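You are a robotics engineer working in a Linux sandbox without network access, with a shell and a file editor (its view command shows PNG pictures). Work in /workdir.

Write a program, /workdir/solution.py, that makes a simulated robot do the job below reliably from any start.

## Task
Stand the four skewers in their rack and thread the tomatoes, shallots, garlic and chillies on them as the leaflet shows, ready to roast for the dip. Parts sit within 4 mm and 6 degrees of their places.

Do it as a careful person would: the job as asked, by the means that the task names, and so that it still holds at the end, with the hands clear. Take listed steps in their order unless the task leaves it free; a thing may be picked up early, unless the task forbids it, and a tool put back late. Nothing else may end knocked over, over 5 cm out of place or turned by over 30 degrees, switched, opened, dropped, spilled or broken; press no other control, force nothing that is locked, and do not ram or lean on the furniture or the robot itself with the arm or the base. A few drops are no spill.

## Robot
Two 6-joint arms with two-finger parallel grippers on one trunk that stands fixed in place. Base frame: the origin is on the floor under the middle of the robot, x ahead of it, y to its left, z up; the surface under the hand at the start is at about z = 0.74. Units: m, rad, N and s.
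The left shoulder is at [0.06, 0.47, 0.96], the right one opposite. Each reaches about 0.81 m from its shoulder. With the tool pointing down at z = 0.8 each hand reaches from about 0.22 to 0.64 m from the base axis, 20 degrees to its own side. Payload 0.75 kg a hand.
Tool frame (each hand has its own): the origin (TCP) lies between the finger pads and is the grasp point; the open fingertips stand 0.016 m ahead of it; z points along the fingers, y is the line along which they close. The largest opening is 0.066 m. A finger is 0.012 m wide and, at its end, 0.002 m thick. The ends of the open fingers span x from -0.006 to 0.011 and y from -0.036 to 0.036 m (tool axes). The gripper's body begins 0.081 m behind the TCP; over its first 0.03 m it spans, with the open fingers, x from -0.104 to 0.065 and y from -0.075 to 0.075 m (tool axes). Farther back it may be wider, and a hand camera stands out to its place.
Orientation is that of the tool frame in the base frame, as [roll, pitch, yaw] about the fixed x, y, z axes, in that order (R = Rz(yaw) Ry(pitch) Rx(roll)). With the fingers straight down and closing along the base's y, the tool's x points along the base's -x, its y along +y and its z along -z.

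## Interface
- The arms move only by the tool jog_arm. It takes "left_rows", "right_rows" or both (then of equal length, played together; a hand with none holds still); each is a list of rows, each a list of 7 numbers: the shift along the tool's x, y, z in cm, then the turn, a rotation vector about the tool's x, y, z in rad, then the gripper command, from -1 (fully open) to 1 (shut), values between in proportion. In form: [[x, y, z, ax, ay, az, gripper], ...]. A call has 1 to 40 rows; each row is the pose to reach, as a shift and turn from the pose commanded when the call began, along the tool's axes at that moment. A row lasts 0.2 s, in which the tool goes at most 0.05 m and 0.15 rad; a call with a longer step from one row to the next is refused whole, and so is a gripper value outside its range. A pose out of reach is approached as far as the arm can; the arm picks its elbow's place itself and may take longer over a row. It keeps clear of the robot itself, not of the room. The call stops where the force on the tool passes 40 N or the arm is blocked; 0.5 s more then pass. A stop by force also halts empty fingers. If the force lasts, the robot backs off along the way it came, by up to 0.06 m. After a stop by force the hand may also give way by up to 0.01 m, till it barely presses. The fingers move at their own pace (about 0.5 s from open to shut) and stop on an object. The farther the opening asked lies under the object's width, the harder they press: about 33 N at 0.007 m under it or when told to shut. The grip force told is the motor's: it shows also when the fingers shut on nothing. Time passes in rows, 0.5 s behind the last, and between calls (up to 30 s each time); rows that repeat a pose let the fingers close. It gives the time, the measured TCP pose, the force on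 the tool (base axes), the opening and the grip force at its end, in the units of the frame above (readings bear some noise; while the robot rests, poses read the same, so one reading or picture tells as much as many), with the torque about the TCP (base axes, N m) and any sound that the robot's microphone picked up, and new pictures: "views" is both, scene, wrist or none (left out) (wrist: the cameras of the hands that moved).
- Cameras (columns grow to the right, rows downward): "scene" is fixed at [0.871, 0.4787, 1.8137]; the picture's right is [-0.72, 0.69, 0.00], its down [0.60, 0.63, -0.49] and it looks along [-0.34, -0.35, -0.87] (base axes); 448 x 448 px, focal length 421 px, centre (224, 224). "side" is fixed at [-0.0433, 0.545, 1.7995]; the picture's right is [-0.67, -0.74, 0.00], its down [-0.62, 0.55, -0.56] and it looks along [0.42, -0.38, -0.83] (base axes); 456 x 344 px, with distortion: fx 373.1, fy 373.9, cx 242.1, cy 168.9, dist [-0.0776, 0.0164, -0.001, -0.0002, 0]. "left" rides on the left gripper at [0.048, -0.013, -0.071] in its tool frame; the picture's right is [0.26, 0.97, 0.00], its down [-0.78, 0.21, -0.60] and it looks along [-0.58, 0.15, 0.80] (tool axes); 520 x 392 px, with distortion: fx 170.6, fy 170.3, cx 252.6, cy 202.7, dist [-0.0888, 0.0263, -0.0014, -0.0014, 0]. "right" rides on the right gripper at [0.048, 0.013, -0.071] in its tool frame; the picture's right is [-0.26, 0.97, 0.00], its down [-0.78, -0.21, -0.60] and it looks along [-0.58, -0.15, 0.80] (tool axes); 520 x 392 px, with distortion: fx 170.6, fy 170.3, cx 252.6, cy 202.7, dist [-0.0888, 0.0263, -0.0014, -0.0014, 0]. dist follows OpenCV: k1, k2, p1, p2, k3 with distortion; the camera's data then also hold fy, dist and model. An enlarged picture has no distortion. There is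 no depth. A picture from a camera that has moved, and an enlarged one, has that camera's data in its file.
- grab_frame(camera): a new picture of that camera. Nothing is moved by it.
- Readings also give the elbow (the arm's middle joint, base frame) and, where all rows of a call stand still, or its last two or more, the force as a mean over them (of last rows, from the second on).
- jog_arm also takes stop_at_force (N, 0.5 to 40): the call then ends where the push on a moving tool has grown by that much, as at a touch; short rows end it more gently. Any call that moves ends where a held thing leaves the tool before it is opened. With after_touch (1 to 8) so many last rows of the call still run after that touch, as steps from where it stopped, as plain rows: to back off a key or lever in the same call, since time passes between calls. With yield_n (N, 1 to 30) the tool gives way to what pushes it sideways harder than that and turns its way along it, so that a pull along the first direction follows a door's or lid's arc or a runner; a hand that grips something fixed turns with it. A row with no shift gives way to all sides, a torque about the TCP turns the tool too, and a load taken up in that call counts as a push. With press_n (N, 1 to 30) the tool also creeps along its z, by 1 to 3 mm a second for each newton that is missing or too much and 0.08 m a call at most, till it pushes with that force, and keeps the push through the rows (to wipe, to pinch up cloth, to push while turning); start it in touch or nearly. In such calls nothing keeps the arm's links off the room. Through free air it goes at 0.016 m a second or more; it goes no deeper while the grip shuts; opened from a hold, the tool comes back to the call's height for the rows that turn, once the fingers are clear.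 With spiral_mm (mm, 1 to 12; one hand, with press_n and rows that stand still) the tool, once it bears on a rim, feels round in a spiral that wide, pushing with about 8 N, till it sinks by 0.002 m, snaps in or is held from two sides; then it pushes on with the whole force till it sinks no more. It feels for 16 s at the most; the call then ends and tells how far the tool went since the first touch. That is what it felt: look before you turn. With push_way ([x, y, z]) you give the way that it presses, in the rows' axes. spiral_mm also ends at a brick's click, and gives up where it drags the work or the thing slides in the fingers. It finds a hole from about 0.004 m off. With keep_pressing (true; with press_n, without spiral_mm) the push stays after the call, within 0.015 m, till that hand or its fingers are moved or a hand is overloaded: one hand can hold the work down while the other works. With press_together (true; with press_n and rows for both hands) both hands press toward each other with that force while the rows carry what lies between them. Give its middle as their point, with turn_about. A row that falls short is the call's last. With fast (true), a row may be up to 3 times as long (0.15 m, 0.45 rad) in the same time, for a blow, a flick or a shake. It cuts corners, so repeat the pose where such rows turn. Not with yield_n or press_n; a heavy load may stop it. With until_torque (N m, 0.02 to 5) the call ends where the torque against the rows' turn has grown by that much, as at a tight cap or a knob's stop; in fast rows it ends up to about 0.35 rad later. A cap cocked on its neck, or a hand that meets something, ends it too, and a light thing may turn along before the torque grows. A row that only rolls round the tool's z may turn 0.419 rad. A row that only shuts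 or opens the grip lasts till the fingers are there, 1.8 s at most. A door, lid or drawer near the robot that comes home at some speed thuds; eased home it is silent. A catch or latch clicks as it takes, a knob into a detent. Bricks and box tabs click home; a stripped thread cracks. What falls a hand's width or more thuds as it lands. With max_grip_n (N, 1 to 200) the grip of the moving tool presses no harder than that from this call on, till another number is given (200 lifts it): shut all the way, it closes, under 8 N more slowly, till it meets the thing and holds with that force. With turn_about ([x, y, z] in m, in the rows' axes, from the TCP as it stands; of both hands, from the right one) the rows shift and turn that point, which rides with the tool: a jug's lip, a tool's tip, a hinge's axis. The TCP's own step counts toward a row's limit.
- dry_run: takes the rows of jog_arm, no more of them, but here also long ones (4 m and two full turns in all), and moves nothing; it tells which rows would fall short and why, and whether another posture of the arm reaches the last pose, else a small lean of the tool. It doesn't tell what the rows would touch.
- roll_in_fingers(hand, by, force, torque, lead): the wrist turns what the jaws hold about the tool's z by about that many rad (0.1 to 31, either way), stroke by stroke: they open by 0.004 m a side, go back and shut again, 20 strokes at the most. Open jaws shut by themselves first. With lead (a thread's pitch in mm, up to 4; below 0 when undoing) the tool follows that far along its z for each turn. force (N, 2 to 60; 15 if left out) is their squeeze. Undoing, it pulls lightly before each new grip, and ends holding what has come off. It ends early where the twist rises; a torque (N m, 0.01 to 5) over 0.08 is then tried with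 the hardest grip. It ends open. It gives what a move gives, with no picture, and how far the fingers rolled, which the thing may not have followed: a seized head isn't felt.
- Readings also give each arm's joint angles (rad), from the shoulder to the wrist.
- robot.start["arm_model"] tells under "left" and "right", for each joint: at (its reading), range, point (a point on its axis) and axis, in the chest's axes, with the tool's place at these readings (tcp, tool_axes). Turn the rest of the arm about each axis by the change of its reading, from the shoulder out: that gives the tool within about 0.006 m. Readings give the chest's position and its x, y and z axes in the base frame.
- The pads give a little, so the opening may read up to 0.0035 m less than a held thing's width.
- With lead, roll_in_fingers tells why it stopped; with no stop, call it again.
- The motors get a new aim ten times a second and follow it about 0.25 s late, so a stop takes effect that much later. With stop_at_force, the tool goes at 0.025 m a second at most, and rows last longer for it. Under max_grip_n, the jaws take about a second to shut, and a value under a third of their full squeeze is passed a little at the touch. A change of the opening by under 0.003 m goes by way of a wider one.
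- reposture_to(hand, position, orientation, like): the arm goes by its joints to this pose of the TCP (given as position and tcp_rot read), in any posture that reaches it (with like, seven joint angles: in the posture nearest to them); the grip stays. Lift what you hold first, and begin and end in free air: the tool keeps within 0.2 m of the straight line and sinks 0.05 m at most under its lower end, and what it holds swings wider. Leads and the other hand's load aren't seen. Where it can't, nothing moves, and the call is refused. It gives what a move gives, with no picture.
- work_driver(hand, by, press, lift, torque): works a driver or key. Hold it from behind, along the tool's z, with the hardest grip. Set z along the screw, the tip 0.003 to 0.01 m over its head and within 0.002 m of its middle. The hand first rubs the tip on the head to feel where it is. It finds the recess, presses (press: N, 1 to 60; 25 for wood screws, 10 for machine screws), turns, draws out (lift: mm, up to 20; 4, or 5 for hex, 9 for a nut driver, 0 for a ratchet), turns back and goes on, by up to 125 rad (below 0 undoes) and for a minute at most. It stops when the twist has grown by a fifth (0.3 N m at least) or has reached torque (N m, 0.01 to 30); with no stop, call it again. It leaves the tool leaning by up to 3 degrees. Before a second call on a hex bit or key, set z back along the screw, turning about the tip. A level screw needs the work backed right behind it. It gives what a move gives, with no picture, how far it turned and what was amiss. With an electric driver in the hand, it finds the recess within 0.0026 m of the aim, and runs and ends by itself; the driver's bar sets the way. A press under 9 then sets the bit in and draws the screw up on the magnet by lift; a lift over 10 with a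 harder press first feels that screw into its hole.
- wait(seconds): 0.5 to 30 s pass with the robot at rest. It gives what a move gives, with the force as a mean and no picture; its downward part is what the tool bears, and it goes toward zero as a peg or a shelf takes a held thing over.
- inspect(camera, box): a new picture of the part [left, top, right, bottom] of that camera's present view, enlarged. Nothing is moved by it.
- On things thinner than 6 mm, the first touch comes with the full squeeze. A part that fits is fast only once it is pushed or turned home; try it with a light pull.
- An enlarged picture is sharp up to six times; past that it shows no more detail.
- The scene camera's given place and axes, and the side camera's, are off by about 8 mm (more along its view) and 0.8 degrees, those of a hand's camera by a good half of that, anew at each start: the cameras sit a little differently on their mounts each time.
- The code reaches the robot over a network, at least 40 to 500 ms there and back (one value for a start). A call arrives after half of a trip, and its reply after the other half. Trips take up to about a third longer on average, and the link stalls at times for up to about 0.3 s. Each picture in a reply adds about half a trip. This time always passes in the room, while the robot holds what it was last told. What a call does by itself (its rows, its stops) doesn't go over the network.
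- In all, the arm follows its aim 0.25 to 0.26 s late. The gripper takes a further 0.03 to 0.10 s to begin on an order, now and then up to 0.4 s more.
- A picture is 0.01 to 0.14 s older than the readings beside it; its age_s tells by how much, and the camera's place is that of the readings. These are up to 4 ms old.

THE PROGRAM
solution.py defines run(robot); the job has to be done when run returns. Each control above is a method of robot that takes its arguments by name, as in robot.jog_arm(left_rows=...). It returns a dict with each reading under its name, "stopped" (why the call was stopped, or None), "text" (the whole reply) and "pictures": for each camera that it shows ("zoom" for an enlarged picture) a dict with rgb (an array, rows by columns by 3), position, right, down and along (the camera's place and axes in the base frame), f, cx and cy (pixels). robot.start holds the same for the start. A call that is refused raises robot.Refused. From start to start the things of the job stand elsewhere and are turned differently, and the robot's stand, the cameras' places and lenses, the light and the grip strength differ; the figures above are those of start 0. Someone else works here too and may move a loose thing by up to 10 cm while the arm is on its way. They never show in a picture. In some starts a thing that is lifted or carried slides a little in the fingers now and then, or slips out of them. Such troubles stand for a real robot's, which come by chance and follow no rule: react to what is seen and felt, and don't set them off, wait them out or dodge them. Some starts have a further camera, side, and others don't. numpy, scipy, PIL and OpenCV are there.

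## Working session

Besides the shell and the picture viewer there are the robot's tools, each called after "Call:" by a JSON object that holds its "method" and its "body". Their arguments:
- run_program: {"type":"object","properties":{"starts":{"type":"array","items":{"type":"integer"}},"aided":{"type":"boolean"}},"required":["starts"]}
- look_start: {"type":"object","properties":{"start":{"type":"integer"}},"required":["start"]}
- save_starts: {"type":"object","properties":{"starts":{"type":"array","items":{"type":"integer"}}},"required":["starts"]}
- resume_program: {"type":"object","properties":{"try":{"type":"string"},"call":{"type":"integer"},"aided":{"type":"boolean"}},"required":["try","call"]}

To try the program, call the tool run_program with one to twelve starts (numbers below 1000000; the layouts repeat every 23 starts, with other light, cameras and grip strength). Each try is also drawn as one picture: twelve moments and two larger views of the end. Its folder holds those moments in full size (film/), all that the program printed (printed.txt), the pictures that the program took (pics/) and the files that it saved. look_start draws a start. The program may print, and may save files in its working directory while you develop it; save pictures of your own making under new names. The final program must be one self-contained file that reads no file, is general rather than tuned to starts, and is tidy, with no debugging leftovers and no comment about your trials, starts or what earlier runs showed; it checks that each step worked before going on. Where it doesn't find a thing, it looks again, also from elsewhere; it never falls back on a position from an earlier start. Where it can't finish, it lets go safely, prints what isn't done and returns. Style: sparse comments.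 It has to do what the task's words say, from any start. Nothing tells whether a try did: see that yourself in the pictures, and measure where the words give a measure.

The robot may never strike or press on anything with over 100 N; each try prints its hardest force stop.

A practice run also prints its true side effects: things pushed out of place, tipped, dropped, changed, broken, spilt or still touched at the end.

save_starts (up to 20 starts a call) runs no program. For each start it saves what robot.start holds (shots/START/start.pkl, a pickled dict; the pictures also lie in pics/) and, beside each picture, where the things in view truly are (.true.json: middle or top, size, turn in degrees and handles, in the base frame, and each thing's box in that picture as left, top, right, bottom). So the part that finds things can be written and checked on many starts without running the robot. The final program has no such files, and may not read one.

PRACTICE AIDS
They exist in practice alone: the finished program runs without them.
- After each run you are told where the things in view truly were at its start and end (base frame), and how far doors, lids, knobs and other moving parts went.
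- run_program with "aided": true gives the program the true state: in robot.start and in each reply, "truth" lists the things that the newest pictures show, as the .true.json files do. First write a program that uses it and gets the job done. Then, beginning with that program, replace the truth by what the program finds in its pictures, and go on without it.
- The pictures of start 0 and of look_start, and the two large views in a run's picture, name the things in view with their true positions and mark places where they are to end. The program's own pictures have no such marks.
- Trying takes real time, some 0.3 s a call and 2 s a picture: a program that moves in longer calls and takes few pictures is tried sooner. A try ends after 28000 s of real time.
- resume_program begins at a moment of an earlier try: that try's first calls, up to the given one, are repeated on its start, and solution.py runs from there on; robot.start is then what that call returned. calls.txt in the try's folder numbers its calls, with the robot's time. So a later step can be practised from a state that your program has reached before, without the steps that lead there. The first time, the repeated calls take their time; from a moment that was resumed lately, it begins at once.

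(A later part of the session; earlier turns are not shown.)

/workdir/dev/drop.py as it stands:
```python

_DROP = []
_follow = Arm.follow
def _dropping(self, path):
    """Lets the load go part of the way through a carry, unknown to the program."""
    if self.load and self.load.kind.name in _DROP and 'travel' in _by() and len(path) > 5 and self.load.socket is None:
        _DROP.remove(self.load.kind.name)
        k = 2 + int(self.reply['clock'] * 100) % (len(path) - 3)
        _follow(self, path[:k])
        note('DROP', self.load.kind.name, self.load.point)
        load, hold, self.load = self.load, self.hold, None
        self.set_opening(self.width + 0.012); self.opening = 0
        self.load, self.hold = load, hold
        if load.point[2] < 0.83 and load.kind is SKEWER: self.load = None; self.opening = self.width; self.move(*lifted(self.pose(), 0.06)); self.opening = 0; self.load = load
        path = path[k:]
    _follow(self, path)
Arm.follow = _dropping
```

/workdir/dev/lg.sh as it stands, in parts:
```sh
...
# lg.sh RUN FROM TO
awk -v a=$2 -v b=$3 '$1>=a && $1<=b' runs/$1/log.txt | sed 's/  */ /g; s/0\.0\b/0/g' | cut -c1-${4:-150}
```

```bash
cd /workdir; for s in 6 8 10; do echo == $s; grep -nE "DROP|TROUBLE|stray|stock|^ *[0-9]+ skewer \[" runs/027_start$s/log.txt | sed 's/  */ /g' | cut -c1-170 | awk 'NR<=22'; done
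```

```text
== 6
5:70 stock [4, 4, 4, 4, 4] [0.9 1.0 1.0 1.0 1.0 2.8 2.9 3.0 3.2 3.4 3.8 3.9 3.9 3.9 3.9 3.9 4.0 4.0 4.0 4.0 4.0]
30:119 skewer [0.583 -0.254 0.745] 0 right 50.0 direct 0 1.4 235.2
33:127 DROP skewer [0.57 -0.226 0.943]
34:129 TROUBLE the right hand lost its load
44:195 ~stray skewer 0.67/283 (0.7 0.7) x1.000 [0 0 0] [0 0 0] | vs true [-3 1 -2] yaw 0 tilt 84/84
45:195 stock [4, 4, 4, 4, 4] [0.2 0.6 0.7 1.0 1.0 1.0 2.6 2.9 3.0 3.2 3.3 3.7 3.8 3.9 3.9 4.0 4.0 4.0 4.0 4.0 4.0 4.0]
46:195 skewer [0.529 -0.216 0.75] 0 right 34.0 direct 0 1.4 414.8
59:226 skewer [0.581 -0.314 0.745] 1 right 28.2 direct 0 0.738 474.8
72:252 skewer [0.583 -0.194 0.744] 2 right 20.1 direct 0 0.594 515.7
82:269 TROUBLE the skewer was pushed askew as it went in
93:291 skewer [0.58 -0.374 0.744] 3 right 20.1 direct 0 0.594 569.3
96:300 DROP skewer [0.406 -0.146 0.883]
97:302 TROUBLE the right hand lost its load
105:368 ~stray skewer 0.45/284 (0.5 0.4) x1.000 [0 0 0] [0 0 0]
106:372 ~stray skewer 0.27/287 (0.0 0.7) x1.000 [0 0 0] [0 0 0]
107:377 ~stray skewer 0.23/285 (0.3 0.2) x1.000 [0 0 0] [0 0 0]
108:377 stock [0, 4, 4, 4, 4] [0.1 0.2 0.2 0.3 0.6 0.7 0.9 0.9 0.9 1.0 1.1 1.1 1.5 1.5 2.5 2.7 2.8 2.9 3.2 3.9 3.9 4.0 4.0 4.0 4.0 4.0 4.0 4.0 4.0 4.0]
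114:440 ~stray skewer 0.50/235 (0.6 0.3) x1.000 [0 0 0] [0 0 0]
115:440 stock [0, 4, 4, 4, 4] [0.1 0.1 0.2 0.2 0.5 0.6 0.9 1.0 1.0 1.2 1.2 1.4 1.7 1.9 2.6 2.9 3.1 3.1 3.3 3.8 3.8 3.9 3.9 3.9 3.9 3.9 3.9 3.9 4.0 4.0]
123:504 ~stray skewer 0.40/286 (0.5 0.4) x1.000 [0 0 0] [0 0 0]
124:509 ~stray skewer 0.20/287 (0.2 0.3) x1.000 [0 0 0] [0 0 0]
125:513 ~stray skewer 0.21/283 (0.3 0.3) x1.000 [0 0 0] [0 0 0]
== 8
5:70 stock [4, 4, 4, 4, 4] [0.5 0.6 0.6 0.7 0.7 1.0 1.0 1.0 1.0 1.4 2.9 3.0 3.5 3.6 3.7 3.8 3.8 3.8 3.9 3.9 3.9 3.9 3.9 4.0 4.0 4.0]
47:158 skewer [0.527 -0.0826 0.745] 0 left 41.9 direct 0 1.1 297.2
50:167 DROP skewer [0.488 -0.0705 0.807]
51:170 TROUBLE the left hand lost its load
61:236 ~stray skewer 0.51/274 (0.4 0.1) x1.000 [0 0 0] [0 0 0]
62:240 ~stray skewer 0.34/281 (0.0 0.2) x1.000 [0 0 0] [0 0 0]
63:244 ~stray skewer 0.45/286 (0.6 0.4) x1.000 [0 0 0] [0 0 0]
64:248 ~stray skewer 0.35/263 (0.5 0.2) x1.000 [0 0 0] [0 0 0]
65:252 ~stray skewer 0.41/276 (0.4 0.1) x1.000 [0 0 0] [0 0 0]
66:252 stock [3, 4, 4, 4, 4] [0.1 0.4 0.6 0.6 0.6 0.6 0.7 1.0 1.0 1.0 1.0 2.8 3.2 3.3 3.7 3.7 3.8 3.8 3.9 3.9 3.9 3.9 3.9 3.9 3.9 4.0 4.0]
67:252 skewer [0.527 -0.202 0.744] 0 right 50.0 direct 0 1.4 549.0
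80:278 skewer [0.527 -0.142 0.744] 1 right 35.2 direct 0 0.906 595.9
93:305 skewer [0.527 -0.262 0.744] 2 right 27.9 direct 0 0.738 636.2
114:393 ~stray skewer 0.47/285 (0.5 0.4) x1.000 [0 0 0] [0 0 0]
115:397 ~stray skewer 0.35/265 (0.4 0.2) x1.000 [0 0 0] [0 0 0]
116:401 ~stray skewer 0.37/281 (0.0 0.2) x1.000 [0 0 0] [0 0 0]
117:406 ~stray skewer 0.24/278 (0.3 0.2) x1.000 [0 0 0] [0 0 0]
118:406 stock [0, 4, 4, 4, 4] [0.2 0.2 0.2 0.3 0.4 0.6 0.6 0.6 0.6 0.7 0.7 0.9 1.0 1.3 3.0 3.4 3.5 3.5 3.6 3.8 3.9 3.9 3.9 3.9 3.9 3.9 4.0 4.0 4.0 4.0]
126:469 ~stray skewer 0.43/285 (0.5 0.4) x1.000 [0 0 0] [0 0 0]
127:473 ~stray skewer 0.35/273 (0.5 0.1) x1.000 [0 0 0] [0 0 0]
128:477 ~stray skewer 0.31/289 (0.2 0.2) x1.000 [0 0 0] [0 0 0]
129:477 stock [0, 4, 4, 4, 4] [0.1 0.2 0.2 0.3 0.3 0.5 0.6 0.6 0.6 0.6 0.8 1.0 1.1 1.1 2.8 3.2 3.5 3.6 3.8 3.8 3.9 3.9 3.9 3.9 3.9 4.0 4.0 4.0 4.0 4.0]
== 10
5:70 stock [4, 4, 4, 4, 4] [0.6 0.6 0.9 1.0 1.0 1.0 1.1 2.6 3.1 3.1 3.3 3.4 3.8 3.9 3.9 3.9 3.9 4.0 4.0 4.0 4.0 4.0 4.0]
44:149 skewer [0.624 -0.281 0.746] 0 right 50.2 direct 0 1.4 294.5
57:174 skewer [0.611 -0.4 0.747] 1 right 27.7 direct 0 0.741 330.9
60:183 DROP skewer [0.552 -0.264 0.94]
61:185 TROUBLE the right hand lost its load
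70:251 ~stray skewer 0.57/281 (0.6 0.5) x1.000 [0 0 0] [0 0 0] | vs true [ 0 -3 2] yaw -0 tilt 82/84
71:251 stock [3, 4, 4, 4, 4] [0.1 0.3 0.6 0.8 1.0 1.0 1.2 1.2 1.7 2.8 3.2 3.3 3.7 3.7 3.9 3.9 3.9 4.0 4.0 4.0 4.0 4.0 4.0 4.0 4.0]
72:251 skewer [0.548 -0.262 0.751] 1 right 34.7 indirect 0 11.7 509.5
75:264 skewer [0.493 -0.199 0.752] 1 right 32.3 direct 0 1.4 549.9
88:292 skewer [0.614 -0.341 0.747] 2 right 19.9 direct 0 0.594 592.9
101:318 skewer [0.627 -0.221 0.746] 3 right 19.9 direct 0 0.594 628.5
104:327 DROP skewer [0.561 -0.17 0.841]
105:329 TROUBLE the right hand lost its load
113:396 ~stray skewer 0.73/265 (0.9 0.6) x1.000 [0 0 0] [0 0 0] | vs true [ 2 -2 1] yaw -0 tilt 84/84
114:396 stock [1, 4, 4, 4, 4] [0.1 0.1 0.2 0.2 0.5 0.6 0.7 0.7 0.7 0.8 0.8 1.2 1.3 1.6 2.6 3.2 3.4 3.4 3.8 3.8 3.9 3.9 4.0 4.0 4.0 4.0 4.0 4.0 4.0 4.0]
115:396 TROUBLE no way to bring a skewer to its place
116:398 TROUBLE no way to bring a skewer to its place
117:400 TROUBLE no way to bring a skewer to its place
118:402 TROUBLE no way to bring a skewer to its place
119:404 TROUBLE no way to bring a skewer to its place
120:406 TROUBLE no way to bring a skewer to its place
121:408 TROUBLE no way to bring a skewer to its place
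```

```bash
cd /workdir && cat parts/55_layout.py parts/60_scene.py
```

```text
CELL = 0.003
GRID = np.stack(np.meshgrid(np.arange(0.15, 0.85, CELL), np.arange(-0.65, 0.85, CELL), [0.0], indexing='ij'), -1)[:, :, 0]
Place = namedtuple('Place', 'point yaw')


def plan_view(views, height, feature):
    """A map of some feature of the pictures, as it lies at that height."""
    points = GRID + height * UP
    total, weights = np.zeros((2,) + GRID.shape[:2])
    for view in views:
        weight = view.sees(points) * (view.point[2] - height) ** 2 / norm(points - view.point) ** 6
        weight *= (points - view.point) @ view.axes[:, 2] > 0.03
        rgb = view.sample(view.project(points))
        total += weight * feature(*chroma(rgb, view.arm.white), rgb.mean(-1) / np.median(view.rgb[:200]))
        weights += weight
    return (total / (weights + 1e-3)).astype(np.float32)


def match(image, template, angles, allowed=True):
    """Where a template, given as a function of its own x and y, fits a map best."""
    steps = np.arange(-75, 76) * CELL
    offsets = np.stack(np.meshgrid(steps, steps, [0.0], indexing='ij'), -1)[:, :, 0]
    best = -np.inf, None
    for angle in angles:
        kernel = template((offsets @ rot(2, angle))[..., :2]).astype(np.float32)
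        scores = cv2.filter2D(image, -1, kernel, borderType=cv2.BORDER_CONSTANT) * allowed
        if scores.max() > best[0]:
            best = scores.max(), Place(GRID[np.unravel_index(scores.argmax(), scores.shape)] + TABLE * UP, angle)
    return best


def outside(points, size):
    """Distance of points outside a centred rectangle; negative within."""
    gaps = np.abs(points[..., :2]) - size / 2
    return norm(np.maximum(gaps, 0)) + np.minimum(gaps.max(-1), 0)


def band(size, inner, outer):
    def template(points):
        gap = outside(points, size)
        plus = (gap > inner[0]) & (gap <= inner[1])
        minus = (gap > outer[0]) & (gap <= outer[1]) & ~plus
        return plus / plus.sum() - minus / minus.sum()
    return template


def beyond(place, size, points):
    return outside((points - place.point) @ rot(2, place.yaw), size)


def find_rack(views):
    dark = plan_view(views, TABLE + RIM / 2, lambda a, b, light: ramp(light, 0.6, 0.4) * is_grey(a, b, light))
    score, place = match(dark, band(RACK_SIZE, (-0.05, 0), (0, 0.02)), rad(np.arange(0, 180, 3)))
    result = fit(views, [RACK_PLATE], place.point, rot(2, place.yaw), [0.004, 0.004, 0.001, 0.002, 0.002, 0.03])
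    if score < 0.4 or result.score < 0.4:
        raise Trouble('the rack was not found')
    return Place(result.point, yaw_of(result.axes))


def find_trays(views):
    """The wooden board and the steel tray."""
    def lines(a, b, light):
        return np.minimum(norm(np.stack(np.gradient(np.log(light + 0.1)), -1)), 0.1) * 10

    angles = rad(np.arange(-90, 90))
    wood = plan_view(views, TABLE + RIM / 2, is_wood)
    score, board = match(wood, band(TRAY_SIZE, (-0.05, 0), (0, 0.02)), angles[::2])
    edges = plan_view(views, TABLE + RIM / 2, lines)
    clear = beyond(board, TRAY_SIZE, GRID) > 0.12
    other, tray = match(edges, band(TRAY_SIZE, (-0.009, 0.001), (-0.03, 0.015)), angles, clear)
    if score < 0.4 or other < 0.12:
        raise Trouble('the board or the tray was not found')
    point, axes = fit(views, [BOARD], board.point, rot(2, board.yaw), [0.003, 0.003, 0.0005, 0.001, 0.001, 0.02])[:2]
    return Place(np.r_[point[:2], TABLE], yaw_of(axes)), tray


def find_holder(views, board):
    """The skewers' holder, by their grey guards against the wood."""
    def guards(points):
        gaps = norm(points[..., None, :] - SLOTS[:, :2]).min(-1)
        return (gaps < 0.011) / (gaps < 0.011).sum() - 0.5 * (gaps < 0.024) / (gaps < 0.024).sum()

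    grey = plan_view(views, TABLE + PLATE + SKEWER.guard, lambda a, b, light: is_grey(a, b, light) * ramp(light, 0.4, 0.6))
    angles = board.yaw + np.pi / 2 + rad(np.arange(-12, 13, 2))
    score, holder = match(grey, guards, angles, beyond(board, TRAY_SIZE, GRID) < -0.06)
    return holder if score > 0.1 else None


def skewer_marks(views, scene):
    """Places where a stray skewer may be: its handle shows off the board, and its steel on it."""
    wood, marks, peaks = beyond(scene.board, TRAY_SIZE, GRID), 0, []
    for colour, where in ((is_brown, wood > 0.008), (is_grey, wood < -0.008)):
        image = plan_view(views, TABLE + RIM, colour) * where
        marks += cv2.GaussianBlur(image, (0, 0), 1.5) - 1.5 * cv2.GaussianBlur(image, (0, 0), 7)
    marks *= on_table(GRID) & (GRID[..., 1] > -0.55)
    for thing in scene.things:
        marks *= norm(GRID - thing.point * [1, 1, 0]) > {TOMATO: 0.028, SKEWER: 0.035}.get(thing.kind, 0.012)
    while len(peaks) < 5 and marks.max() > 0.05:
        peak = GRID[np.unravel_index(marks.argmax(), marks.shape)]
        note('  peak', peak, marks.max())  # dev
        marks *= norm(GRID - peak) > 0.04
        peaks.append(peak + scene.floor(peak) * UP)
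    return peaks


def find_leaflet(views):
    """The middle of the leaflet's foot, by its white lower margin."""
    def margin(points):
        along = np.abs(points[..., 1]) < LEAFLET[1] / 2
        plus = along & (np.abs(points[..., 0] - 0.009) < 0.009)
        minus = ~plus & (outside(points - [0.009, 0], np.array([0.018, LEAFLET[1]])) < 0.02) & (points[..., 0] < 0.018)
        return plus / plus.sum() - minus / minus.sum()

    paper = plan_view(views, TABLE, lambda a, b, light: np.log(np.maximum(light, 0.95)))
    return match(paper, margin, rad(np.arange(-24, 25, 2)), (GRID[..., 0] > 0.6) & (np.abs(GRID[..., 1]) < 0.35))[1]


def moved(beads, pose):
    return np.c_[pose[0] + beads[:, :3] @ pose[1].T, beads[:, 3:]]


def upright(place):
    return Pose(place[0], rot(2, place[1]))


def rim(size, top, radius=0.003, thickness=0.0035):
    x, y = (size - thickness) / 2
    xs, ys = (np.linspace(-k, k, int(k / 0.005)) for k in (x, y))
    return np.r_[lattice(xs, [-y, y], [top - radius], [radius]), lattice([-x, x], ys, [top - radius], [radius])]


RACK_BEADS = np.r_[rim(RACK_SIZE, RIM), lattice(SOCKETS[:, 0], [0], [0.012, 0.022], [0.015])]
TRAY_BEADS = rim(TRAY_SIZE, RIM)
HOLDER_BEADS = np.concatenate([rim(HOLDER_SIZE, top, 0.006, 0.012) for top in (HOLDER_TOP, HOLDER_TOP - 0.01)])
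LEAFLET_BEADS = moved(lattice([0.012], np.linspace(-0.205, 0.205, 17), np.linspace(0, 0.29, 12), [0.015]),
                      (np.zeros(3), rot(1, rad(25))))


def tip_heading(rack_yaw):
    """Where the tips are to point; the rack looks the same from both sides, so away from the robot."""
    return wrap(rack_yaw + TIP_ANGLE + rad(45), np.pi) - rad(45)


class Thing:
    def __init__(self, kind, point, axes):
        self.kind, self.pose = kind, Pose(point, axes)
        self.socket = None
        self.lost = self.askew = self.tipped = self.hemmed = False
        self.fetches = self.mendings = self.sought = 0
        self.size = 1.0

    @property
    def point(self):
        return self.pose.point

    def fallen(self):
        return self.kind is SKEWER and self.pose.axes[2, 2] < 0.7

    def next_up(self):
        """The side that is to come up next, in its own frame; turning it over takes two goes."""
        return np.array([0.0, 1.0, 0.0]) if self.pose.axes[2, 2] < -0.5 else UP

    def hulls(self, pose=None):
        return [moved(hull, pose or self.pose) for hull in self.kind.hulls]


class Scene:
    """What is known to lie where."""

    def __init__(self, views):
        self.things, self.holder = [], None
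        self.rack = find_rack(views)
        self.leaflet = find_leaflet(views)
        self.find_fixtures(views)

    def find_fixtures(self, views):
        self.shift_rack(find_rack(views))
        self.board, self.tray = find_trays(views)
        corners = slab(*TRAY_SIZE, 0, 0)
        self.front = min(moved(corners, upright(tray))[:, 0].min() for tray in (self.board, self.tray))
        if sum(t.kind is SKEWER for t in self.mounted()) < len(SOCKETS):
            self.holder = find_holder(views, self.board) or self.holder
        if not self.holder:
            raise Trouble('the skewers were not found')

    def shift_rack(self, place):
        """Notes the rack's new place; whatever stands on it goes with it."""
        yaw = tip_heading(place.yaw) - TIP_ANGLE
        if self.mounted():
            yaw = self.rack.yaw + wrap(place.yaw - self.rack.yaw, np.pi)
        place = Place(np.r_[place.point[:2], np.clip(place.point[2], TABLE - 0.004, TABLE + 0.004)], yaw)
        motion = carry(upright(place), invert(upright(self.rack)))
        for thing in self.mounted():
            thing.pose = carry(motion, thing.pose)
        self.rack = place

    def mounted(self):
        return [t for t in self.things if t.socket is not None]

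    def loose(self, *kinds):
        return [t for t in self.things if t.socket is None and t.kind in kinds]

    def lacks(self, kind):
        return sum(t.kind is kind for t in self.things) < len(SOCKETS)

    def over_trays(self, points):
        return np.minimum(beyond(self.board, TRAY_SIZE, points), beyond(self.tray, TRAY_SIZE, points))

    def floor(self, points):
        return TABLE + PLATE * (self.over_trays(points) < 0)

    def resting_height(self, kind, point):
        """The height of a vegetable's middle, unless it may lie on something."""
        gap = self.over_trays(point)
        near = min(beyond(self.rack, RACK_SIZE, point), beyond(self.holder, HOLDER_SIZE, point))
        clear = (gap > 0.012 or gap < -0.022) and near > 0.01
        return self.floor(point) + kind.half if clear else None

    def sockets(self):
        return moved(SOCKETS + SEAT * UP, upright(self.rack))

    def stack(self, socket):
        return sorted((t for t in self.things if t.socket == socket), key=lambda t: t.point[2])

    def obstacles(self, ignore=(), rack=True):
        fixed = [(TRAY_BEADS, self.board), (TRAY_BEADS, self.tray), (HOLDER_BEADS, self.holder),
                 (LEAFLET_BEADS, self.leaflet)] + [(RACK_BEADS, self.rack)] * rack
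        return np.concatenate([moved(beads, upright(place)) for beads, place in fixed]
                              + [moved(t.kind.beads, t.pose) for t in self.things if t not in ignore])


def box(xs, ys, zs):
    return lattice(xs, ys, zs) / 1000


def faces(points):
    return np.unique(ConvexHull(points).equations.round(6), axis=0).astype(np.float32)


PALM = [box((-30, 30), (-75, 75), (-125, -81)), box((-104, 0), (-24, 24), (-140, -83)),
        box((30, 67), (-36, 36), (-115, -62)), box((-48, 48), (-48, 48), (-235, -110))]
STAND_CORNER, MAST_RADIUS, SHOULDER_RADIUS = np.array([0.176, 0.823]), 0.11, 0.105
PALM_FACES = [faces(piece) for piece in PALM]
FINGER_FACES = [faces(BLADE + [0, 0, 0.001]), faces(KNUCKLE)]


def clearance(arm, pose, opening, beads, load=None, shutting=False):
    """Least gap between the beads and the hand, its forearm and its load, for each of many poses."""
    points, axes = pose
    opening = np.broadcast_to(opening, len(points))
    gaps = np.empty(len(points))
    q = arm.joints(points, axes)
    for k in range(0, len(points), 200):
        p, a = points[k:k + 200], axes[k:k + 200]
        wrist = p - HAND * a[..., 2]
        back = -(rot(2, q[k:k + 200, 0]) @ rot(1, q[k:k + 200, 1] + q[k:k + 200, 2]))[..., 2]
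        corners = p[:, None] + np.concatenate(PALM) @ a.transpose(0, 2, 1)
        stand = corners[..., ::2] - STAND_CORNER
        shoulder = norm((corners - arm.base)[..., :2]) - SHOULDER_RADIUS + np.maximum(corners[..., 2] - 1.0, 0)
        low = np.min([corners[..., 2].min(-1) - TABLE - PLATE, norm(wrist[:, :2]) - MAST_RADIUS, shoulder.min(-1),
                      (norm(np.maximum(stand, 0)) + np.minimum(stand.max(-1), 0)).min(-1) - 0.015], 0)
        i, j = np.nonzero(norm(beads[:, :3] - p[:, None]) < 0.11 + 2 * np.clip(beads[:, 2] - p[:, 2:] + 0.04, 0, 0.15))
        local = np.einsum('ki,kij->kj', beads[j, :3] - p[i], a[i]).astype(np.float32)
        side = np.c_[local[:, 0], np.abs(local[:, 1]) - opening[k + i] / 2, local[:, 2]]
        if shutting:
            side[:, 1] = np.maximum(side[:, 1], 0)
        gap = np.min([(side @ f[:, :3].T + f[:, 3]).max(-1, initial=-1) for f in FINGER_FACES]
                     + [(local @ f[:, :3].T + f[:, 3]).max(-1, initial=-1) for f in PALM_FACES], 0)
        offset = beads[j, :3] - wrist[i]
        along = np.clip((offset * back[i]).sum(-1), 0, FOREARM)
        gap = np.minimum(gap, norm(offset - along[:, None] * back[i]) - 0.04)
        if load is not None:
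            gap = np.minimum(gap, (norm(local[:, None] - load[:, :3]) - load[:, 3]).min(-1, initial=1))
            low = np.minimum(low, (p[:, 2:] + a[:, 2] @ load[:, :3].T - load[:, 3]).min(-1) - TABLE)
        np.minimum.at(low, i, gap - beads[j, 3])
        gaps[k:k + 200] = low
    return gaps
```

```bash
cd /workdir && echo "_DROP += ['tomato', 'shallot', 'garlic', 'chilli']" > dev/exp5.py && cat parts/*.py dev/rec.py dev/drop.py dev/exp5.py > solution.py && python -c "import solution"
```

```text
(no output)
```

Call:
{"method": "run_program", "body": {"starts": [1,3,4,11,12,13,14,15], "aided": true}}

```text
start 1: the program ran to its end; ended at 1895 s after 904 calls; force stops 0; side effects: sk tomato3 on the floor; picture: runs/028_start1/film.png
truly, at the start (base frame, m): skewer rack middle [0.502, 0.091, 0.756], turned -97.0 degrees; skewer middle [0.516, -0.118, 0.826], turned -90.0 degrees; skewer middle [0.517, -0.178, 0.826], turned -90.0 degrees; skewer middle [0.517, -0.238, 0.826], turned -90.0 degrees; skewer middle [0.518, -0.298, 0.826], turned -90.0 degrees; small tomato middle [0.515, 0.444, 0.761], turned -94.0 degrees; small tomato middle [0.53, 0.643, 0.756], turned 142.0 degrees; small tomato middle [0.655, 0.134, 0.756], turned 173.0 degrees; small tomato middle [0.696, 0.424, 0.756], turned 124.0 degrees; shallot middle [0.553, 0.275, 0.753], turned 21.0 degrees; shallot middle [0.333, 0.619, 0.753], turned -176.0 degrees; shallot middle [0.553, 0.58, 0.753], turned -33.0 degrees; shallot middle [0.346, 0.441, 0.758], turned -75.0 degrees; garlic clove middle [0.271, 0.44, 0.748], turned 35.0 degrees; garlic clove middle [0.396, 0.495, 0.753], turned 120.0 degrees; garlic clove middle [0.294, 0.12, 0.748], turned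 -23.0 degrees
truly, at the end (base frame, m): skewer rack middle [0.409, 0.052, 0.756], turned -145.0 degrees; skewer middle [0.495, 0.111, 0.829], turned 13.0 degrees; skewer middle [0.438, 0.072, 0.829], turned -14.0 degrees; skewer middle [0.322, -0.008, 0.829], turned -89.0 degrees; skewer middle [0.38, 0.032, 0.829], turned -132.0 degrees; small tomato middle [0.379, 0.033, 0.815], turned -18.0 degrees; small tomato middle [0.323, -0.007, 0.815], turned 23.0 degrees; small tomato middle [0.495, 0.111, 0.815], turned 93.0 degrees; small tomato middle [-0.22, 0.347, 0.02], turned 63.0 degrees; shallot middle [0.495, 0.112, 0.845], turned -73.0 degrees; shallot middle [0.341, 0.022, 0.761], turned -82.0 degrees; shallot middle [0.379, 0.033, 0.845], turned -74.0 degrees; shallot middle [0.323, -0.009, 0.845], turned -76.0 degrees; garlic clove middle [0.271, 0.44, 0.748], turned 35.0 degrees; garlic clove middle [0.379, 0.031, 0.867], turned -76.0 degrees; garlic clove middle [0.496, 0.11, 0.867], turned -77.0 degrees
Not done: place 2 has no tomato; place 2 has no shallot; place 2 has no garlic; place 2 has no chilli
troubles 4

start 3: the program ran to its end; ended at 3133 s after 1515 calls; force stops 0; side effects: none; picture: runs/028_start3/film.png
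truly, at the start (base frame, m): skewer rack middle [0.507, 0.032, 0.756], turned -90.0 degrees; skewer middle [0.519, -0.221, 0.826], turned -93.0 degrees; skewer middle [0.516, -0.281, 0.826], turned -93.0 degrees; skewer middle [0.513, -0.341, 0.826], turned -93.0 degrees; skewer middle [0.51, -0.401, 0.826], turned -93.0 degrees; small tomato middle [0.587, 0.385, 0.761], turned -38.0 degrees; small tomato middle [0.335, 0.344, 0.761], turned 33.0 degrees; small tomato middle [0.55, 0.262, 0.762], turned 116.0 degrees; small tomato middle [0.52, 0.52, 0.758], turned 45.0 degrees; shallot middle [0.429, 0.182, 0.753], turned -94.0 degrees; shallot middle [0.364, 0.185, 0.753], turned 5.0 degrees; shallot middle [0.721, 0.298, 0.753], turned 121.0 degrees; shallot middle [0.613, 0.068, 0.753], turned 122.0 degrees; garlic clove middle [0.332, 0.417, 0.753], turned 147.0 degrees; garlic clove middle [0.659, 0.455, 0.748], turned 177.0 degrees; garlic clove middle [0.416, 0.562, 0.748], turned 82.0 degrees
truly, at the end (base frame, m): skewer rack middle [0.416, 0.028, 0.756], turned -142.0 degrees; skewer middle [0.334, -0.036, 0.829], turned -94.0 degrees; skewer middle [0.388, 0.007, 0.829], turned -105.0 degrees; skewer middle [0.444, 0.05, 0.829], turned 123.0 degrees; skewer middle [0.498, 0.093, 0.829], turned 177.0 degrees; small tomato middle [0.499, 0.093, 0.815], turned -72.0 degrees; small tomato middle [0.387, 0.007, 0.815], turned -157.0 degrees; small tomato middle [0.334, -0.037, 0.815], turned -5.0 degrees; small tomato middle [0.443, 0.05, 0.815], turned -127.0 degrees; shallot middle [0.389, 0.007, 0.845], turned -75.0 degrees; shallot middle [0.479, 0.073, 0.763], turned -87.0 degrees; shallot middle [0.334, -0.036, 0.845], turned 109.0 degrees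; shallot middle [0.498, 0.093, 0.845], turned -20.0 degrees; garlic clove middle [0.498, 0.094, 0.867], turned -73.0 degrees; garlic clove middle [0.659, 0.455, 0.748], turned 177.0 degrees; garlic clove middle [0.334, -0.036, 0.867], turned -73.0 degrees
Not done: place 2 has no shallot; place 2 has no garlic; place 2 has no chilli
troubles 20

start 4: the program ran to its end; ended at 2023 s after 1159 calls; force stops 0; side effects: none; picture: runs/028_start4/film.png
truly, at the start (base frame, m): skewer rack middle [0.474, 0.02, 0.756], turned -168.0 degrees; skewer middle [0.527, -0.18, 0.826], turned -90.0 degrees; skewer middle [0.527, -0.24, 0.826], turned -90.0 degrees; skewer middle [0.527, -0.3, 0.826], turned -90.0 degrees; skewer middle [0.527, -0.36, 0.826], turned -90.0 degrees; small tomato middle [0.402, 0.571, 0.756], turned 19.0 degrees; small tomato middle [0.545, 0.552, 0.756], turned 158.0 degrees; small tomato middle [0.43, 0.161, 0.756], turned 144.0 degrees; small tomato middle [0.727, 0.276, 0.756], turned 124.0 degrees; shallot middle [0.414, 0.422, 0.758], turned 48.0 degrees; shallot middle [0.477, 0.564, 0.753], turned -126.0 degrees; shallot middle [0.342, 0.146, 0.753], turned 155.0 degrees; shallot middle [0.619, 0.55, 0.753], turned -9.0 degrees; garlic clove middle [0.657, 0.131, 0.748], turned 101.0 degrees; garlic clove middle [0.359, 0.446, 0.753], turned -61.0 degrees; garlic clove middle [0.369, 0.287, 0.753], turned 73.0 degrees
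truly, at the end (base frame, m): skewer rack middle [0.425, 0.055, 0.756], turned -160.0 degrees; skewer middle [0.327, 0.018, 0.829], turned -93.0 degrees; skewer middle [0.524, 0.091, 0.829], turned -51.0 degrees; skewer middle [0.458, 0.067, 0.829], turned 68.0 degrees; skewer middle [0.392, 0.043, 0.829], turned 4.0 degrees; small tomato middle [0.459, 0.067, 0.815], turned 3.0 degrees; small tomato middle [0.327, 0.018, 0.815], turned -102.0 degrees; small tomato middle [0.393, 0.042, 0.815], turned 93.0 degrees; small tomato middle [0.524, 0.091, 0.815], turned 34.0 degrees; shallot middle [0.458, 0.068, 0.845], turned 18.0 degrees; shallot middle [0.326, 0.018, 0.845], turned -90.0 degrees; shallot middle [0.525, 0.091, 0.845], turned 91.0 degrees; shallot middle [0.393, 0.042, 0.845], turned -118.0 degrees; garlic clove middle [0.459, 0.068, 0.867], turned 179.0 degrees; garlic clove middle [0.393, 0.042, 0.867], turned -121.0 degrees; garlic clove middle [0.327, 0.019, 0.867], turned -90.0 degrees
All four skewers are threaded.
troubles 8

start 11: the program ran to its end; ended at 2021 s after 1028 calls; force stops 0; side effects: none; picture: runs/028_start11/film.png
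truly, at the start (base frame, m): skewer rack middle [0.414, 0.072, 0.756], turned -85.0 degrees; skewer middle [0.497, -0.222, 0.826], turned -91.0 degrees; skewer middle [0.496, -0.282, 0.826], turned -91.0 degrees; skewer middle [0.495, -0.342, 0.826], turned -91.0 degrees; skewer middle [0.494, -0.402, 0.826], turned -91.0 degrees; small tomato middle [0.525, 0.565, 0.756], turned -37.0 degrees; small tomato middle [0.54, 0.184, 0.756], turned 127.0 degrees; small tomato middle [0.323, 0.366, 0.761], turned 24.0 degrees; small tomato middle [0.616, 0.069, 0.756], turned 80.0 degrees; shallot middle [0.388, 0.56, 0.753], turned -148.0 degrees; shallot middle [0.403, 0.344, 0.758], turned 4.0 degrees; shallot middle [0.325, 0.567, 0.753], turned -111.0 degrees; shallot middle [0.653, 0.473, 0.753], turned -57.0 degrees; garlic clove middle [0.466, 0.3, 0.753], turned 156.0 degrees; garlic clove middle [0.533, 0.431, 0.753], turned -130.0 degrees; garlic clove middle [0.287, 0.134, 0.748], turned 31.0 degrees
truly, at the end (base frame, m): skewer rack middle [0.414, 0.072, 0.756], turned -85.0 degrees; skewer middle [0.423, -0.033, 0.829], turned -91.0 degrees; skewer middle [0.417, 0.037, 0.829], turned 177.0 degrees; skewer middle [0.411, 0.106, 0.829], turned 166.0 degrees; skewer middle [0.404, 0.176, 0.829], turned -149.0 degrees; small tomato middle [0.416, 0.037, 0.815], turned -166.0 degrees; small tomato middle [0.412, 0.106, 0.815], turned 86.0 degrees; small tomato middle [0.423, -0.032, 0.815], turned -101.0 degrees; small tomato middle [0.405, 0.177, 0.815], turned 10.0 degrees; shallot middle [0.404, 0.176, 0.845], turned -15.0 degrees; shallot middle [0.423, -0.033, 0.845], turned -15.0 degrees; shallot middle [0.411, 0.107, 0.845], turned 164.0 degrees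; shallot middle [0.417, 0.038, 0.845], turned 166.0 degrees; garlic clove middle [0.404, 0.176, 0.867], turned -14.0 degrees; garlic clove middle [0.424, -0.034, 0.867], turned -16.0 degrees; garlic clove middle [0.418, 0.037, 0.867], turned -16.0 degrees
All four skewers are threaded.
troubles 4

start 12: the program ran to its end; ended at 1802 s after 1086 calls; force stops 0; side effects: none; picture: runs/028_start12/film.png
truly, at the start (base frame, m): skewer rack middle [0.533, 0.051, 0.756], turned -91.0 degrees; skewer middle [0.575, -0.212, 0.826], turned -84.0 degrees; skewer middle [0.581, -0.271, 0.826], turned -84.0 degrees; skewer middle [0.587, -0.331, 0.826], turned -84.0 degrees; skewer middle [0.593, -0.391, 0.826], turned -84.0 degrees; small tomato middle [0.423, 0.442, 0.761], turned -115.0 degrees; small tomato middle [0.66, 0.143, 0.756], turned 82.0 degrees; small tomato middle [0.445, 0.265, 0.761], turned 21.0 degrees; small tomato middle [0.449, 0.357, 0.761], turned -145.0 degrees; shallot middle [0.316, 0.514, 0.753], turned -63.0 degrees; shallot middle [0.376, 0.054, 0.753], turned -162.0 degrees; shallot middle [0.698, 0.532, 0.753], turned 73.0 degrees; shallot middle [0.517, 0.281, 0.758], turned -20.0 degrees; garlic clove middle [0.409, 0.178, 0.748], turned -39.0 degrees; garlic clove middle [0.685, 0.199, 0.748], turned 15.0 degrees; garlic clove middle [0.349, 0.147, 0.748], turned 136.0 degrees
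truly, at the end (base frame, m): skewer rack middle [0.418, -0.014, 0.756], turned -114.0 degrees; skewer middle [0.375, -0.11, 0.829], turned -85.0 degrees; skewer middle [0.404, -0.046, 0.829], turned -90.0 degrees; skewer middle [0.433, 0.018, 0.829], turned -90.0 degrees; skewer middle [0.462, 0.082, 0.829], turned -61.0 degrees; small tomato middle [0.433, 0.018, 0.815], turned 55.0 degrees; small tomato middle [0.461, 0.082, 0.815], turned -30.0 degrees; small tomato middle [0.404, -0.046, 0.815], turned 111.0 degrees; small tomato middle [0.375, -0.11, 0.815], turned -67.0 degrees; shallot middle [0.404, -0.046, 0.845], turned -43.0 degrees; shallot middle [0.376, -0.11, 0.845], turned -43.0 degrees; shallot middle [0.433, 0.018, 0.845], turned -46.0 degrees; shallot middle [0.462, 0.082, 0.845], turned 136.0 degrees; garlic clove middle [0.433, 0.017, 0.867], turned -46.0 degrees; garlic clove middle [0.404, -0.046, 0.867], turned -46.0 degrees; garlic clove middle [0.462, 0.082, 0.867], turned -45.0 degrees
All four skewers are threaded.
troubles 5

start 13: the program ran to its end; ended at 1544 s after 951 calls; force stops 0; side effects: none; picture: runs/028_start13/film.png
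truly, at the start (base frame, m): skewer rack middle [0.527, 0.0, 0.756], turned -90.0 degrees; skewer middle [0.561, -0.243, 0.826], turned -92.0 degrees; skewer middle [0.559, -0.303, 0.826], turned -92.0 degrees; skewer middle [0.558, -0.363, 0.826], turned -92.0 degrees; skewer middle [0.556, -0.423, 0.826], turned -92.0 degrees; small tomato middle [0.428, 0.157, 0.756], turned 170.0 degrees; small tomato middle [0.614, 0.519, 0.756], turned 77.0 degrees; small tomato middle [0.404, -0.021, 0.756], turned 70.0 degrees; small tomato middle [0.74, 0.305, 0.756], turned -43.0 degrees; shallot middle [0.65, 0.043, 0.753], turned 141.0 degrees; shallot middle [0.32, 0.42, 0.753], turned -57.0 degrees; shallot middle [0.468, 0.523, 0.753], turned 147.0 degrees; shallot middle [0.455, 0.419, 0.758], turned -104.0 degrees; garlic clove middle [0.39, 0.045, 0.748], turned 30.0 degrees; garlic clove middle [0.621, 0.204, 0.753], turned -173.0 degrees; garlic clove middle [0.626, -0.047, 0.748], turned -108.0 degrees
truly, at the end (base frame, m): skewer rack middle [0.45, -0.004, 0.756], turned -114.0 degrees; skewer middle [0.407, -0.1, 0.829], turned -85.0 degrees; skewer middle [0.436, -0.036, 0.829], turned -96.0 degrees; skewer middle [0.464, 0.028, 0.829], turned -82.0 degrees; skewer middle [0.493, 0.092, 0.829], turned -71.0 degrees; small tomato middle [0.493, 0.091, 0.815], turned 170.0 degrees; small tomato middle [0.465, 0.028, 0.815], turned 108.0 degrees; small tomato middle [0.407, -0.1, 0.815], turned -16.0 degrees; small tomato middle [0.435, -0.036, 0.815], turned -54.0 degrees; shallot middle [0.493, 0.092, 0.845], turned 136.0 degrees; shallot middle [0.464, 0.028, 0.845], turned 134.0 degrees; shallot middle [0.435, -0.036, 0.845], turned 135.0 degrees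; shallot middle [0.407, -0.099, 0.845], turned -43.0 degrees; garlic clove middle [0.436, -0.037, 0.867], turned -47.0 degrees; garlic clove middle [0.465, 0.027, 0.867], turned -46.0 degrees; garlic clove middle [0.407, -0.101, 0.867], turned -46.0 degrees
All four skewers are threaded.
troubles 5

start 14: the program ran to its end; ended at 2145 s after 1073 calls; force stops 0; side effects: none; picture: runs/028_start14/film.png
truly, at the start (base frame, m): skewer rack middle [0.462, -0.003, 0.756], turned -89.0 degrees; skewer middle [0.521, -0.247, 0.826], turned -89.0 degrees; skewer middle [0.523, -0.307, 0.826], turned -89.0 degrees; skewer middle [0.524, -0.367, 0.826], turned -89.0 degrees; skewer middle [0.525, -0.427, 0.826], turned -89.0 degrees; small tomato middle [0.378, 0.538, 0.756], turned -26.0 degrees; small tomato middle [0.73, 0.364, 0.756], turned -137.0 degrees; small tomato middle [0.34, 0.381, 0.761], turned 3.0 degrees; small tomato middle [0.41, 0.213, 0.761], turned 23.0 degrees; shallot middle [0.563, 0.504, 0.753], turned 91.0 degrees; shallot middle [0.347, 0.299, 0.758], turned 95.0 degrees; shallot middle [0.631, 0.027, 0.753], turned 80.0 degrees; shallot middle [0.564, 0.004, 0.753], turned 149.0 degrees; garlic clove middle [0.362, 0.116, 0.748], turned 175.0 degrees; garlic clove middle [0.491, 0.509, 0.748], turned 140.0 degrees; garlic clove middle [0.483, 0.172, 0.748], turned -5.0 degrees
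truly, at the end (base frame, m): skewer rack middle [0.43, -0.004, 0.756], turned -101.0 degrees; skewer middle [0.411, -0.107, 0.829], turned -88.0 degrees; skewer middle [0.424, -0.038, 0.829], turned -111.0 degrees; skewer middle [0.437, 0.031, 0.829], turned -30.0 degrees; skewer middle [0.45, 0.099, 0.829], turned -81.0 degrees; small tomato middle [0.449, 0.1, 0.815], turned 81.0 degrees; small tomato middle [0.424, -0.038, 0.815], turned -148.0 degrees; small tomato middle [0.437, 0.03, 0.815], turned -55.0 degrees; small tomato middle [0.411, -0.106, 0.815], turned -13.0 degrees; shallot middle [0.45, 0.1, 0.845], turned 152.0 degrees; shallot middle [0.436, 0.031, 0.845], turned 146.0 degrees; shallot middle [0.424, -0.038, 0.845], turned -30.0 degrees; shallot middle [0.411, -0.107, 0.845], turned 150.0 degrees; garlic clove middle [0.451, 0.1, 0.867], turned -34.0 degrees; garlic clove middle [0.436, 0.031, 0.867], turned -32.0 degrees; garlic clove middle [0.423, -0.037, 0.867], turned -31.0 degrees
All four skewers are threaded.
troubles 7

start 15: the program ran to its end; ended at 1727 s after 1044 calls; force stops 0; side effects: none; picture: runs/028_start15/film.png
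truly, at the start (base frame, m): skewer rack middle [0.477, -0.011, 0.756], turned -104.0 degrees; skewer middle [0.545, -0.237, 0.826], turned -92.0 degrees; skewer middle [0.543, -0.297, 0.826], turned -92.0 degrees; skewer middle [0.542, -0.357, 0.826], turned -92.0 degrees; skewer middle [0.54, -0.417, 0.826], turned -92.0 degrees; small tomato middle [0.348, 0.075, 0.756], turned 2.0 degrees; small tomato middle [0.6, 0.359, 0.761], turned -3.0 degrees; small tomato middle [0.581, 0.418, 0.761], turned -109.0 degrees; small tomato middle [0.33, 0.5, 0.756], turned -126.0 degrees; shallot middle [0.38, 0.218, 0.758], turned -64.0 degrees; shallot middle [0.563, 0.291, 0.758], turned -58.0 degrees; shallot middle [0.675, 0.185, 0.753], turned -150.0 degrees; shallot middle [0.505, 0.308, 0.758], turned 28.0 degrees; garlic clove middle [0.54, 0.522, 0.748], turned 86.0 degrees; garlic clove middle [0.287, 0.027, 0.748], turned 114.0 degrees; garlic clove middle [0.303, 0.227, 0.753], turned 74.0 degrees
truly, at the end (base frame, m): skewer rack middle [0.391, 0.017, 0.756], turned -119.0 degrees; skewer middle [0.34, -0.074, 0.829], turned -94.0 degrees; skewer middle [0.374, -0.013, 0.829], turned 92.0 degrees; skewer middle [0.408, 0.048, 0.829], turned 132.0 degrees; skewer middle [0.442, 0.11, 0.829], turned -169.0 degrees; small tomato middle [0.373, -0.013, 0.815], turned -67.0 degrees; small tomato middle [0.408, 0.049, 0.815], turned -73.0 degrees; small tomato middle [0.34, -0.074, 0.815], turned -49.0 degrees; small tomato middle [0.442, 0.11, 0.815], turned 136.0 degrees; shallot middle [0.374, -0.014, 0.845], turned -48.0 degrees; shallot middle [0.339, -0.074, 0.845], turned -49.0 degrees; shallot middle [0.441, 0.11, 0.845], turned 132.0 degrees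; shallot middle [0.407, 0.049, 0.845], turned -48.0 degrees; garlic clove middle [0.442, 0.11, 0.867], turned -50.0 degrees; garlic clove middle [0.339, -0.074, 0.867], turned -49.0 degrees; garlic clove middle [0.408, 0.048, 0.867], turned -49.0 degrees
All four skewers are threaded.
troubles 4
```

```bash
cd /workdir; grep -nE "DROP|TROUBLE|review|stock|found|^ *[0-9]+ (tomato|shallot|garlic|chilli) \[" runs/028_start4/log.txt | sed 's/  */ /g' | cut -c1-130 | awk 'NR<=90'
```

```text
5:70 stock [4, 4, 4, 4, 4] [0.4 0.6 1.0 1.0 1.0 1.0 3.0 3.1 3.2 3.5 3.6 3.7 3.8 3.8 3.8 3.8 3.8 3.9 3.9 4.0 4.0 4.0]
9:70 chilli [0.29 -0.0536 0.748] None left 0.117 indirect 0 4.4 51.3
14:82 DROP chilli [0.292 -0.0551 0.84]
15:84 TROUBLE the left hand lost its load
20:149 stock [4, 4, 4, 4, 4] [0.7 1.0 1.0 1.0 1.0 2.5 3.2 3.2 3.5 3.8 3.8 3.8 3.9 3.9 3.9 4.0 4.0 4.0 4.0 4.0 4.0]
23:149 chilli [0.29 -0.0546 0.747] None left 0.15 indirect 0 4.4 212.6
88:286 tomato [0.406 0.57 0.756] 3 left 10.0 direct 0 1.1 314.3
93:298 DROP tomato [0.499 0.384 0.86]
94:300 TROUBLE the left hand lost its load
95:306 found tomato [0.496 0.384 0.759]
96:306 tomato [0.55 0.551 0.754] 3 left 10.1 direct 0 1.1 519.9
112:338 review tomato [1.3 -0.6 0.4] 1.25e-08 False
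113:338 tomato [0.435 0.159 0.756] 2 left 0.0339 direct 0 1.2 566.0
129:369 review tomato [1.1 0.8 0.2] -1.99e-08 False
130:369 tomato [0.496 0.384 0.759] 1 left 0 direct 0 1.3 610.1
146:400 review tomato [1.4 0.8 0.2] -9.95e-09 False
147:400 tomato [0.732 0.272 0.754] 0 left 34.9 direct 0 1.6 650.0
163:432 review tomato [0.662 -0.778 0.267] 1.54e-08 False
164:432 shallot [0.347 0.144 0.754] 3 left 0.0887 direct 0 0.444 696.8
169:444 DROP shallot [0.334 0.0459 0.979]
170:446 TROUBLE the left hand lost its load
171:452 found shallot [0.295 0.213 0.756]
172:452 shallot [0.481 0.563 0.753] 3 left 0.0545 direct 0 0.538 729.9
188:482 review shallot [-0.145 0.669 0.476] -0.881 False
189:482 shallot [0.625 0.549 0.75] 2 left 0.1 direct 0 0.538 771.8
205:516 review shallot [1.9 1.2 0.4] -1.6 False
206:516 shallot [0.295 0.213 0.756] 0 left 12.0 direct 0 0.579 818.0
209:520 shallot [0.295 0.213 0.754] 0 left 23.5 indirect 0 1.6 829.6
217:541 shallot [0.292 0.103 0.755] 0 left 25.4 indirect 0 1.7 869.4
224:562 TROUBLE a shallot is not where it was
225:567 found shallot [0.402 -0.0619 0.756]
226:567 shallot [0.418 0.421 0.758] 1 left 12.0 direct 0 0.658 933.4
228:570 shallot [0.419 0.419 0.759] 1 left 11.9 direct 0 0.658 949.6
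244:603 review shallot [0.835 0.0494 0.459] -0.00866 False
245:603 shallot [0.402 -0.0619 0.756] 0 left 20.0 direct 0 2.0 998.9
247:605 shallot [0.403 -0.0624 0.754] 0 right 0.364 indirect 0 5.0 944.2
253:622 shallot [0.389 -0.101 0.753] 0 left 19.9 direct 0 1.1 1014.9
269:657 review shallot [1.4 -0.0 0.4] -1.6 False
270:657 garlic [0.49 0.311 0.753] 3 left 0.121 direct 0 0.444 1099.7
275:668 DROP garlic [0.403 0.0713 0.957]
276:670 TROUBLE the left hand lost its load
281:735 stock [0, 0, 0, 4, 4] [0.1 0.2 0.2 0.2 0.4 0.5 0.5 0.6 0.6 0.7 0.7 3.1 3.2 3.3 3.5 3.7 3.8 3.9 3.9]
282:735 garlic [0.373 0.285 0.755] 3 left 0.289 direct 0 0.444 1196.9
298:771 review garlic [1.0 1.2 0.7] -0.406 False
299:771 garlic [0.363 0.444 0.755] 2 left 0.143 direct 0 0.45 1305.7
315:802 review garlic [2.6 0.1 0.6] -0.495 False
316:802 garlic [0.662 0.129 0.748] 1 left 42.0 nudge 0 13.3 1349.0
320:813 garlic [0.661 0.129 0.748] 1 left 34.9 indirect 0 6.4 1376.6
322:815 garlic [0.663 0.129 0.748] 1 left 41.9 indirect 0 8.2 1385.5
328:832 garlic [0.309 0.119 0.751] 1 left 0.385 direct 0 0.462 1418.2
344:864 review garlic [1.9 0.9 0.5] -0.619 False
345:864 garlic [0.435 0.0901 0.757] 0 left 42.1 nudge 0 26.9 1460.2
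349:875 garlic [0.435 0.0905 0.758] 0 left 41.6 indirect 0 11.8 1487.8
351:877 garlic [0.435 0.0873 0.759] 0 left 27.2 indirect 0 26.6 1496.4
354:885 TROUBLE the fingers did not get down to the garlic
355:887 garlic [0.436 0.0878 0.759] 0 left 34.2 indirect -1 21.5 1513.8
360:902 TROUBLE the fingers missed the garlic
361:904 garlic [0.422 0.0856 0.759] 0 left 40.4 nudge 0 17.3 1548.5
364:909 TROUBLE a garlic is not where it was
365:913 found garlic [0.429 0.0639 0.751]
366:913 garlic [0.429 0.0639 0.751] 0 left 35.0 direct 0 30.8 1582.0
369:917 garlic [0.43 0.0637 0.757] 0 right 50.0 indirect 0 24.6 1260.4
372:923 garlic [0.429 0.0674 0.757] 0 left 42.7 indirect 0 23.0 1599.7
379:950 garlic [0.338 0.165 0.748] 0 left 11.8 direct 0 0.581 1679.4
395:985 review garlic [-2.6 -0.8 0.5] -0.363 False
397:985 chilli [0.527 -0.438 0.745] 3 right 0.0647 direct 0 0.522 1618.2
413:1018 review chilli [-0.279 -0.0927 0.358] -0.183 False
414:1018 chilli [0.567 0.301 0.752] 0 left 20.0 direct 0 1.4 1743.6
416:1021 chilli [0.455 -0.11 0.748] 2 right 20.0 direct 0 1.4 1794.0
432:1055 review chilli [-0.145 0.793 0.975] 0.116 False
433:1055 chilli [0.572 0.31 0.753] 0 left 20.4 direct 0 2.2 1806.2
449:1090 review chilli [5.0 0.6 0.7] 4.1 True
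450:1090 chilli [0.53 0.0875 0.883] 0 left 20.5 direct 0 0.82 1909.1
459:1109 review chilli [0.0456 -0.252 0.624] 0.0711 False
460:1109 chilli [0.427 -0.186 0.753] 1 right 34.9 direct 0 2.8 1865.9
476:1142 review chilli [-0.991 -0.261 0.888] 0.359 False
479:1147 review chilli [-0.253 -0.569 0.392] 0.235 False
482:1150 review chilli [-0.0241 -0.576 0.722] 0.429 False
485:1153 review chilli [1.3 1.0 0.7] 0.0273 False
488:1156 review chilli [1.8 0.6 0.6] -0.3 False
```

```bash
cd /workdir && ls runs/028_start4 runs/028_start4/film | head -40; cat dev/load.py | head -60; cat tmp/t16.py | head -30
```

```text
runs/028_start4:
calls.txt
film
film.png
log.txt
pics
printed.txt
rec.pkl
solution.py

runs/028_start4/film:
00_0s.png
01_51s.png
02_115s.png
03_193s.png
04_308s.png
05_489s.png
06_672s.png
07_927s.png
08_1146s.png
09_1414s.png
10_1661s.png
11_2023s.png
import pickle, cv2, numpy as np, glob, os
np.set_printoptions(precision=4, suppress=True, linewidth=200)
def load(d):
    calls, log = pickle.load(open(f'/workdir/runs/{d}/rec.pkl', 'rb'))
    nums = sorted({int(os.path.basename(f).split('_')[0]) for f in glob.glob(f'/workdir/runs/{d}/pics/*.png')})
    ks = [k for k, c in enumerate(calls) if isinstance(c[2], dict) and c[2].get('pictures')]
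    if len(ks) != len(nums): print('picture count', len(ks), len(nums))
    for k, n in zip(ks, nums):
        for cam, p in calls[k][2]['pictures'].items(): p['file'] = f'/workdir/runs/{d}/pics/{n:03d}_{cam}.png'
    return calls, log
def picture(calls, k, cam=None):
    ps = calls[k][2]['pictures']; cam = cam or list(ps)[0]
    p = dict(ps[cam]); p['rgb'] = cv2.imread(p['file'])[..., ::-1].copy(); return p
def lib(*names):
    g={}
    for f in sorted(glob.glob('/workdir/parts/*.py')):
        if not names or os.path.basename(f)[:2] in names: exec(compile(open(f).read(),f,'exec'),g)
    return g
class Fake:
    def __init__(s,calls):
        s.start=dict(calls[0][2]); s.start['pictures']={c:picture(calls,0,c) for c in ('left','right')}
def view_of(G,arms,calls,k,side):
    a=arms[side]
    j=k
    while side+'_grip_width' not in calls[j][2]: j-=1
    a.read(calls[j][2]); return G['View'](a,picture(calls,k))
import sys; sys.path.insert(0,'/workdir/dev')
from load import *
calls,log=load(sys.argv[1]); x,y=float(sys.argv[2]),float(sys.argv[3])
last={}
for k,(n,kw,r) in enumerate(calls):
    if isinstance(r,dict) and r.get('truth') and k>60:
        for t in r['truth']:
            p=t['centre']
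            if abs(p[0]-x)<0.02 and abs(p[1]-y)<0.02 and p[2]>0.79:
                row=(p,t['yaw'],t['tilt'])
                if last.get(t['name'])!=row: print(k,kw['_by'][1],t['name'],row); last[t['name']]=row
```

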